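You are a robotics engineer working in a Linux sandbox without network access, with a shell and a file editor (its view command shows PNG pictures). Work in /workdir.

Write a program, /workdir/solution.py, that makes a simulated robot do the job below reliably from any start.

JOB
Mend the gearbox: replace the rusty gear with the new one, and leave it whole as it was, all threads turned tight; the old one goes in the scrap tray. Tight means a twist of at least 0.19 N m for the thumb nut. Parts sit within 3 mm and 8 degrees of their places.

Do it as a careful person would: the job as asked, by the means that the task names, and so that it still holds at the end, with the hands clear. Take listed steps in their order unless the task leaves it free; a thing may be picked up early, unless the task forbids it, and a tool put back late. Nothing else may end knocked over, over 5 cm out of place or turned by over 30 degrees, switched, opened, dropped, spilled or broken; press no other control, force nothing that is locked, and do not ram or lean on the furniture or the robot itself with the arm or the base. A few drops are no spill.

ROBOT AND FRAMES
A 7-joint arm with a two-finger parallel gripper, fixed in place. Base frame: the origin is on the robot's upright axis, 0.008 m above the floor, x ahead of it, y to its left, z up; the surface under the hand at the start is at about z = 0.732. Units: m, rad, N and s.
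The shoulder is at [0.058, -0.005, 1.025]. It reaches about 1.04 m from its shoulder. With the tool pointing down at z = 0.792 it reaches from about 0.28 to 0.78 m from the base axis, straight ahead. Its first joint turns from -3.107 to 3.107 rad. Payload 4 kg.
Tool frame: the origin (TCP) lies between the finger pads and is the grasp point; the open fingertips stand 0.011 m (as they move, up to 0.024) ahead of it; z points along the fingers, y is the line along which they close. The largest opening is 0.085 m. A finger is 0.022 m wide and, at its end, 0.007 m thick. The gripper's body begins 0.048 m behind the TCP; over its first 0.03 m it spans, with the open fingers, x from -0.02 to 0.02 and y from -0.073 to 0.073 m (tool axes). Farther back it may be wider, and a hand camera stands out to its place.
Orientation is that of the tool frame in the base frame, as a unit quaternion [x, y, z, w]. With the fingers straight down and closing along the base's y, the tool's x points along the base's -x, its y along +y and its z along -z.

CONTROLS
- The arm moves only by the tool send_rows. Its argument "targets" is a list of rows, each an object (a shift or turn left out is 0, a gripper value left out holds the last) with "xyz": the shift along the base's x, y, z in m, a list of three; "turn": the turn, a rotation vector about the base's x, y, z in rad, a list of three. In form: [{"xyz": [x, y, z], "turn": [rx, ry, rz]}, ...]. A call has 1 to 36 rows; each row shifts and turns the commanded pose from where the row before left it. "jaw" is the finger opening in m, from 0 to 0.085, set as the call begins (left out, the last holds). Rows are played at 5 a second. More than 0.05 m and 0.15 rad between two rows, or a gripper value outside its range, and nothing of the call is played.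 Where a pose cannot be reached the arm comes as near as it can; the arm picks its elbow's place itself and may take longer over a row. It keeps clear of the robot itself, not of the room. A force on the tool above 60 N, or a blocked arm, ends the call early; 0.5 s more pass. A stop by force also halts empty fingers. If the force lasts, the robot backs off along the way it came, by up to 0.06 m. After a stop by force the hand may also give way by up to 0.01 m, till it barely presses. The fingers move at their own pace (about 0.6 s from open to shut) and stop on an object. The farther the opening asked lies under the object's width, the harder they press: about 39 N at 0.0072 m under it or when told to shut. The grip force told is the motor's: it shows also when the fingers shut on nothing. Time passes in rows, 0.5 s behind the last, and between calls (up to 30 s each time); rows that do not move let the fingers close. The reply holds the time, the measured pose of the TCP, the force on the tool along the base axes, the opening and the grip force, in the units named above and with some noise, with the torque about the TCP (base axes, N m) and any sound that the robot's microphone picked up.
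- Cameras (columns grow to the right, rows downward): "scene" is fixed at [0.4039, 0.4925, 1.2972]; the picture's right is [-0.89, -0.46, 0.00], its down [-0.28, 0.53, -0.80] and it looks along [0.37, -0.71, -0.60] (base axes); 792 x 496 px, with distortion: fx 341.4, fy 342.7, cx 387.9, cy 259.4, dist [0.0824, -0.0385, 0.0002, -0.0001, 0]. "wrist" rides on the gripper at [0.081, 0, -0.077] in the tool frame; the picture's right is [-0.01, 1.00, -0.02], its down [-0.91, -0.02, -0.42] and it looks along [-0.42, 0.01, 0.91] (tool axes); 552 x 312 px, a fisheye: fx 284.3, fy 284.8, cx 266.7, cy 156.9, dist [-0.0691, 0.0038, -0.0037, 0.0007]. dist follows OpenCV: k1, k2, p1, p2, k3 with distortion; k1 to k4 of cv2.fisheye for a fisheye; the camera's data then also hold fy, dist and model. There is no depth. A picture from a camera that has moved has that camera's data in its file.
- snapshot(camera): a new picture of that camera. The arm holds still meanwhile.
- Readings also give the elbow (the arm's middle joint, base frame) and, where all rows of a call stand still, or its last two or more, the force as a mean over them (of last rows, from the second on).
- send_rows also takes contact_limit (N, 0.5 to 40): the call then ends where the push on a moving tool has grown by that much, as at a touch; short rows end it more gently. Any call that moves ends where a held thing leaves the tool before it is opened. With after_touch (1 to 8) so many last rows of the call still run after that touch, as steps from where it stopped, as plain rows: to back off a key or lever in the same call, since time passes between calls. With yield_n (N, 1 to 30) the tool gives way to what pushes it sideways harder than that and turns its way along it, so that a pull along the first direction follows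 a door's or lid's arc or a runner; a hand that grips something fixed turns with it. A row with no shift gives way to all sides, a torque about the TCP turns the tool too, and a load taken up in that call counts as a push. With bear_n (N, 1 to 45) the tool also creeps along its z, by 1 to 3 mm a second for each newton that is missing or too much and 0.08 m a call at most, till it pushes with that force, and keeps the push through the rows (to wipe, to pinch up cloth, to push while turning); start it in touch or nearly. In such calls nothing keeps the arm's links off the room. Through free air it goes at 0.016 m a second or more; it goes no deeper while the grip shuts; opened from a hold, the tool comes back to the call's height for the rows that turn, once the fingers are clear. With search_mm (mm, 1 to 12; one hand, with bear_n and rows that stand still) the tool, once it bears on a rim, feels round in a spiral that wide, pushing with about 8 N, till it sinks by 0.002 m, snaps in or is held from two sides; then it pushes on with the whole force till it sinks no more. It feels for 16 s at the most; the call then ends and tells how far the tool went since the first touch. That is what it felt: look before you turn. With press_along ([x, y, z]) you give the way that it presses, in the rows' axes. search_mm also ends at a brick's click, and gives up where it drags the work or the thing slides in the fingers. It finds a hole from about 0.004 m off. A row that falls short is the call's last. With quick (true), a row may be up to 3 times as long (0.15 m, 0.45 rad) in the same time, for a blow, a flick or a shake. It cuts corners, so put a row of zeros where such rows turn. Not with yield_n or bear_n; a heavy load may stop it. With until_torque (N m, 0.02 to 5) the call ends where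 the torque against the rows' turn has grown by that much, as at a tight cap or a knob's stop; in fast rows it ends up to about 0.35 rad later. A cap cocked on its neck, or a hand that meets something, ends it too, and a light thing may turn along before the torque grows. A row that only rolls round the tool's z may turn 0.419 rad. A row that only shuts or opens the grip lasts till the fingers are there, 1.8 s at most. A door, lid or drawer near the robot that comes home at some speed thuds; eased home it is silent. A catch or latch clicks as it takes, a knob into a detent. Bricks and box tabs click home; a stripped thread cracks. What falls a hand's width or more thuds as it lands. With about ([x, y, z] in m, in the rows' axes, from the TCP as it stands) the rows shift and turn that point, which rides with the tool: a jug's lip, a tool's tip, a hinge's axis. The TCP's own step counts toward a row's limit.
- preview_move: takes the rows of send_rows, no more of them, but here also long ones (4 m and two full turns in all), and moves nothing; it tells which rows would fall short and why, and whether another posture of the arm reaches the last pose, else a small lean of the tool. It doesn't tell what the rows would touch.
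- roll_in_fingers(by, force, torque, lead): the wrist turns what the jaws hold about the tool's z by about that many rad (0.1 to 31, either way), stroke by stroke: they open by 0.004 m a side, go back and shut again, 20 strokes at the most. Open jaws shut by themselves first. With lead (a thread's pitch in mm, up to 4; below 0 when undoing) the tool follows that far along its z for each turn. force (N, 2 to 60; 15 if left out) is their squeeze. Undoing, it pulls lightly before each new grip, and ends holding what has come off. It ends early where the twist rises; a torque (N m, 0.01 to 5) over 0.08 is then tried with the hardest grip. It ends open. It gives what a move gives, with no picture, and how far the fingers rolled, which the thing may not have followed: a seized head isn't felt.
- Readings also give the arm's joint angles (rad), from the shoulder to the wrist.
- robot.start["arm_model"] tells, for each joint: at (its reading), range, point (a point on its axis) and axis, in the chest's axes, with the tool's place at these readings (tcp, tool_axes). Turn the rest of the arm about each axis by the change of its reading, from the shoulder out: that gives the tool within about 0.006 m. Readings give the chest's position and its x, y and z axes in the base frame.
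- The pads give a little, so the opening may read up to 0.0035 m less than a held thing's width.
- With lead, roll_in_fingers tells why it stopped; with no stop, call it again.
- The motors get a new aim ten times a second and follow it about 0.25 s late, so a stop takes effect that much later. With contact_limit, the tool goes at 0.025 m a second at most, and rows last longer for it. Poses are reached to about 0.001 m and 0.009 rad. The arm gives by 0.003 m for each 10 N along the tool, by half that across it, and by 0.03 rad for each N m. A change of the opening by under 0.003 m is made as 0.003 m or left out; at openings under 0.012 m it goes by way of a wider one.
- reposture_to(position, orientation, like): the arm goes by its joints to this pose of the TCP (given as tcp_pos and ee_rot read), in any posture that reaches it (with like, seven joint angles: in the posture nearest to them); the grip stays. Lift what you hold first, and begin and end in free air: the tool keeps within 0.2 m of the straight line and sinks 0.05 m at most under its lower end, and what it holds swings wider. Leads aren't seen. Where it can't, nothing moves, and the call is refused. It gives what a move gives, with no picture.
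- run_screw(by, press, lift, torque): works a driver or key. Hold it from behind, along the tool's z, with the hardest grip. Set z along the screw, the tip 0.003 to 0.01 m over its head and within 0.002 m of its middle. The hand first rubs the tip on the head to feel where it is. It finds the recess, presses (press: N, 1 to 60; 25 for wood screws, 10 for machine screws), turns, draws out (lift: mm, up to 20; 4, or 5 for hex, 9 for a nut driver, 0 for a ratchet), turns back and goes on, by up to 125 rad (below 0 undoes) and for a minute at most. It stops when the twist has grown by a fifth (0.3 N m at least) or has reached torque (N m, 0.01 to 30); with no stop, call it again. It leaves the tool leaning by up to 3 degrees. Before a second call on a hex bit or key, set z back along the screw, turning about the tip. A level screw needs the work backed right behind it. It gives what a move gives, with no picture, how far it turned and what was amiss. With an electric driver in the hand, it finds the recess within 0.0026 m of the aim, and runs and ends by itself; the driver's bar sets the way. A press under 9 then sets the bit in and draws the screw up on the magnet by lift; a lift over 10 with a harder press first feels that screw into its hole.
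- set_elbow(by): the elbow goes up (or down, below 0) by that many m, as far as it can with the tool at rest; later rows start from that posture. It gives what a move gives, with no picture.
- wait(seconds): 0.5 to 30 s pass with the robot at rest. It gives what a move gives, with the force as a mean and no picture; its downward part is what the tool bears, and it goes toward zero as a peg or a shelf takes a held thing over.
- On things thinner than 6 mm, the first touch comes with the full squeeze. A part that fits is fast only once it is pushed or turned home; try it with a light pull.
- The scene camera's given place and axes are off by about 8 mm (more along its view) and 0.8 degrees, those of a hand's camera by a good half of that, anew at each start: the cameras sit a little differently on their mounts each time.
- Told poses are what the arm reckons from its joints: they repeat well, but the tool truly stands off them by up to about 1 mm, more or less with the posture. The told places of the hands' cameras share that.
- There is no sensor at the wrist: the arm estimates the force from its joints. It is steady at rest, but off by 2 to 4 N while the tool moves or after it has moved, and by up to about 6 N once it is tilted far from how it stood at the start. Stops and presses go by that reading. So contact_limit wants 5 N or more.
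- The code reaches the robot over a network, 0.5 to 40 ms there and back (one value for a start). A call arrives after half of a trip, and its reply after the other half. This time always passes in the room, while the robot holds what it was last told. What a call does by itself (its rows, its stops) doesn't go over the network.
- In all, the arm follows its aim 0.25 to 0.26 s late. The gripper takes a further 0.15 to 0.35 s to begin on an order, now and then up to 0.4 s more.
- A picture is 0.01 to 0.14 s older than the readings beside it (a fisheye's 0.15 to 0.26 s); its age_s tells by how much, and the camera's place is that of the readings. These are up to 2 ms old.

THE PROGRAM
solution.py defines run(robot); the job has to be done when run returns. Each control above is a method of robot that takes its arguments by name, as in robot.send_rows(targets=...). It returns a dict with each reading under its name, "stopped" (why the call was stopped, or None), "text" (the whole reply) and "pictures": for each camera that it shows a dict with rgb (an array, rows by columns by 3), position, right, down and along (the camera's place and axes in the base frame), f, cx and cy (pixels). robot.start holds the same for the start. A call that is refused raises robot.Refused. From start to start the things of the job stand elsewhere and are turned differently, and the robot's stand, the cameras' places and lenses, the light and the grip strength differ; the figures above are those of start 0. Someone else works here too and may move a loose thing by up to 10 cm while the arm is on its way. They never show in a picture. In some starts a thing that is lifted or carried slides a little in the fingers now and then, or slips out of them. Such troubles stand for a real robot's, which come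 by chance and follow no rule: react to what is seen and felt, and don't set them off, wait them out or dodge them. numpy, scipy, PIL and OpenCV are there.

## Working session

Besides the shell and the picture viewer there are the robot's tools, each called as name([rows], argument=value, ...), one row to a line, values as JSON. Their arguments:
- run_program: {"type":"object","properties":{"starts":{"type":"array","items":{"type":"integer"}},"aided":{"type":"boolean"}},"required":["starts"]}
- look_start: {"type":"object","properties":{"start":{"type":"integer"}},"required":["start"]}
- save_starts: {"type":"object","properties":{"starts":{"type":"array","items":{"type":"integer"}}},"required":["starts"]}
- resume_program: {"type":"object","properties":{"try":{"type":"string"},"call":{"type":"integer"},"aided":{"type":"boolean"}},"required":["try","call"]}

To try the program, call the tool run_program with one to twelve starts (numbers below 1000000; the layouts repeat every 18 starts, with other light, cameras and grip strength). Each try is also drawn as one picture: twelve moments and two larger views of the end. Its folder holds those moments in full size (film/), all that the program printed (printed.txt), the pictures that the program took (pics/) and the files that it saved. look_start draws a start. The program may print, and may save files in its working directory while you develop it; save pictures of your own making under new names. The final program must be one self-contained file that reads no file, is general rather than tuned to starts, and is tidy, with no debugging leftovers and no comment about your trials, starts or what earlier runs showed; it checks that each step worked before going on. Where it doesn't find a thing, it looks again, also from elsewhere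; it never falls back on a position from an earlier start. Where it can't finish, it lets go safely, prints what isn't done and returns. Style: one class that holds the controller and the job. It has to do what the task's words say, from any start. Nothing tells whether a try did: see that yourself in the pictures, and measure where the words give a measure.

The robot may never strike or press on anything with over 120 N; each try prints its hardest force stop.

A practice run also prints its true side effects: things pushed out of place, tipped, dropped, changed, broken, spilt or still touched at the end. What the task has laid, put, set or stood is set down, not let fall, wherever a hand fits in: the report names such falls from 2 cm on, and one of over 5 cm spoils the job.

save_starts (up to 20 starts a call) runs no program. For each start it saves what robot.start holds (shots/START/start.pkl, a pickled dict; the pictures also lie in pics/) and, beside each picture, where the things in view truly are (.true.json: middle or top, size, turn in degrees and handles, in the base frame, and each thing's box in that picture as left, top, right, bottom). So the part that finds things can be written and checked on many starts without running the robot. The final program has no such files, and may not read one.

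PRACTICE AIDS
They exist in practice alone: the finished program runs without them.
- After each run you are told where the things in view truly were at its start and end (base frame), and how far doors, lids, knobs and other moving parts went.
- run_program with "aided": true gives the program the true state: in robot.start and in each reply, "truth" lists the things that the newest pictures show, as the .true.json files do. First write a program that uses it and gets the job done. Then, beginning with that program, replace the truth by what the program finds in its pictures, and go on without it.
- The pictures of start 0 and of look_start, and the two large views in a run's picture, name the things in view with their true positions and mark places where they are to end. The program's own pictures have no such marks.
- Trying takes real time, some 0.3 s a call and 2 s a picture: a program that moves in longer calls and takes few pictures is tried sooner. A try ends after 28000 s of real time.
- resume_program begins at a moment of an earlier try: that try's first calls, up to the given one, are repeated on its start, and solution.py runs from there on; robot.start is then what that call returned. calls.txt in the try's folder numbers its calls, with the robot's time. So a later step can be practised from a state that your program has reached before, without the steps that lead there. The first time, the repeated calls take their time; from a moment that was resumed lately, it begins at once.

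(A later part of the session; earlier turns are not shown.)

View /workdir/pics/ends093_0.png

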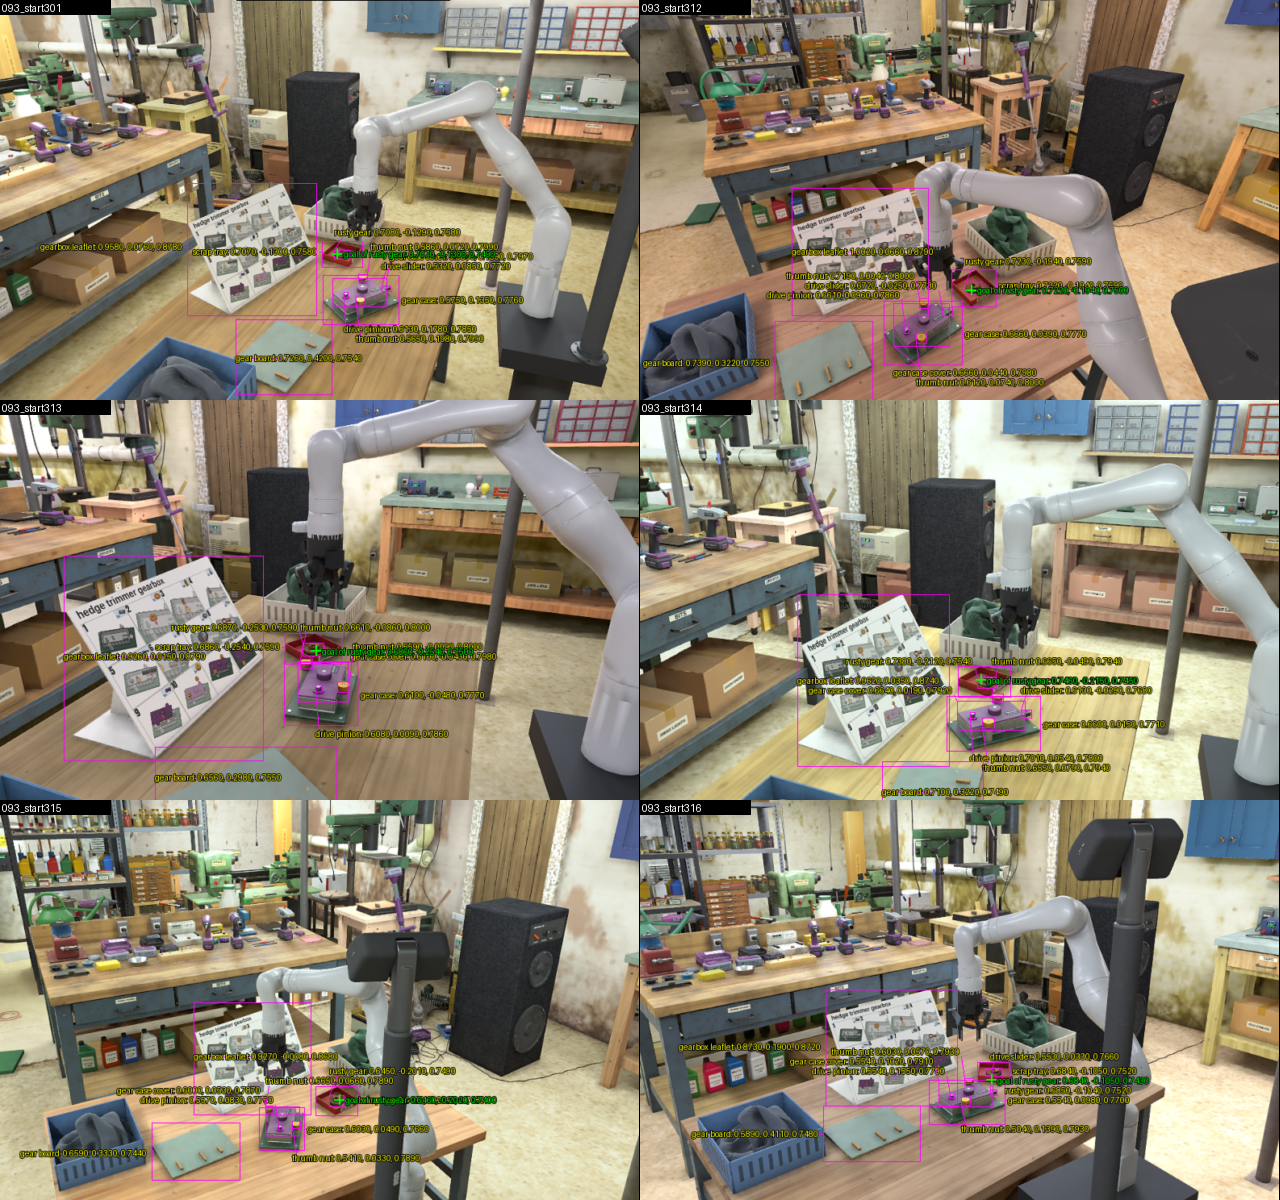

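View /workdir/pics/ends093_1.png

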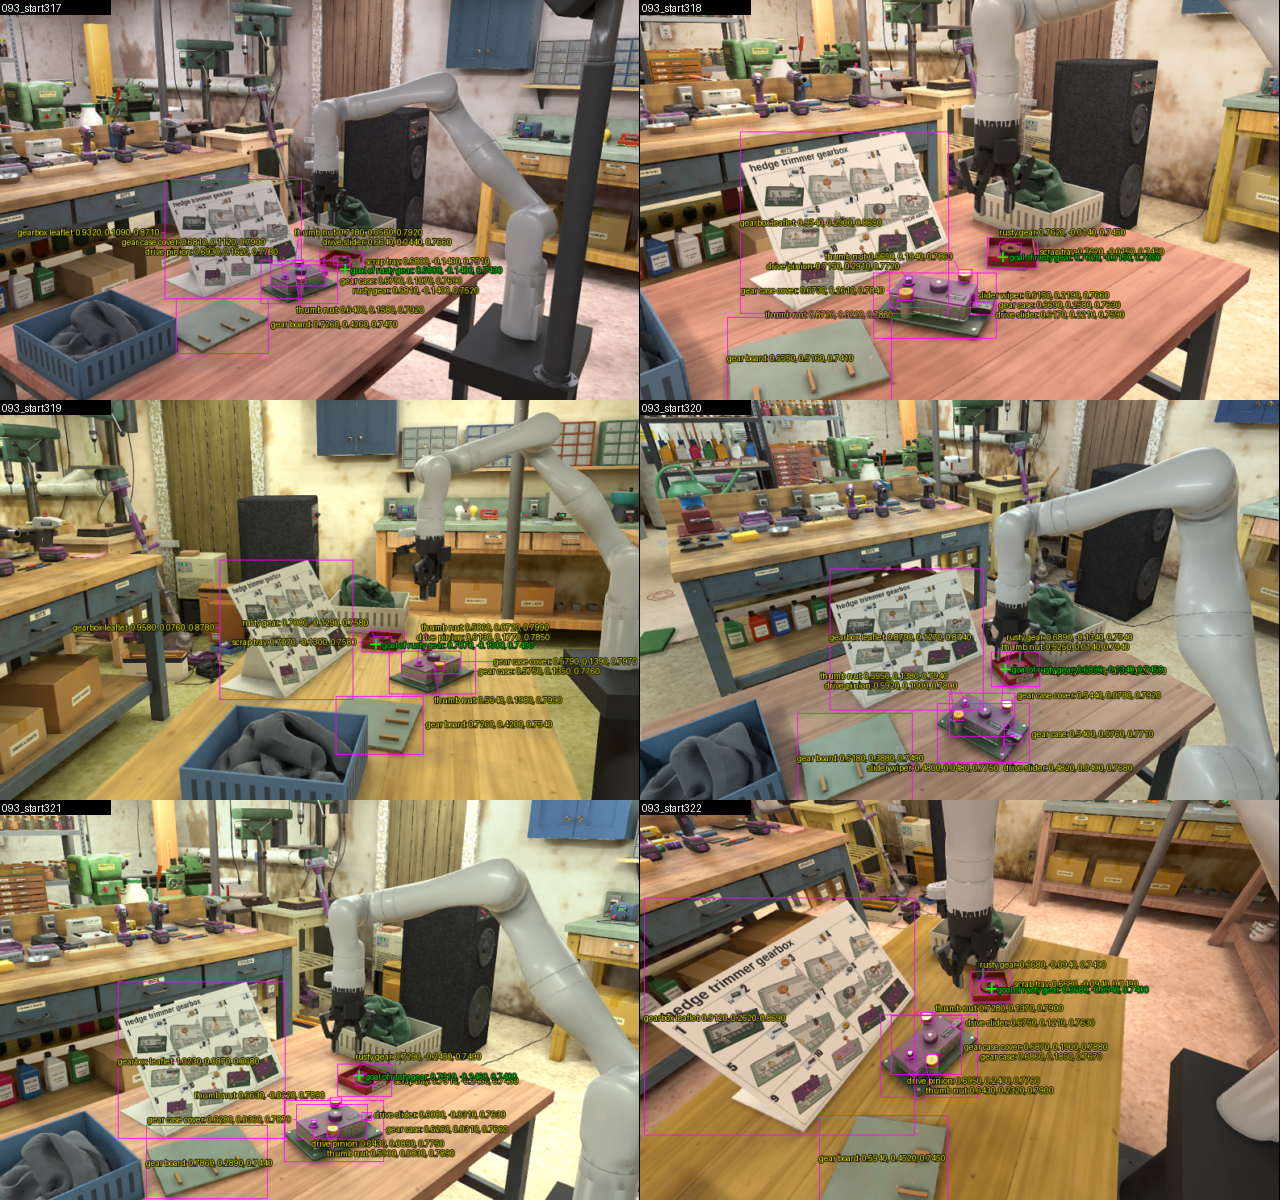

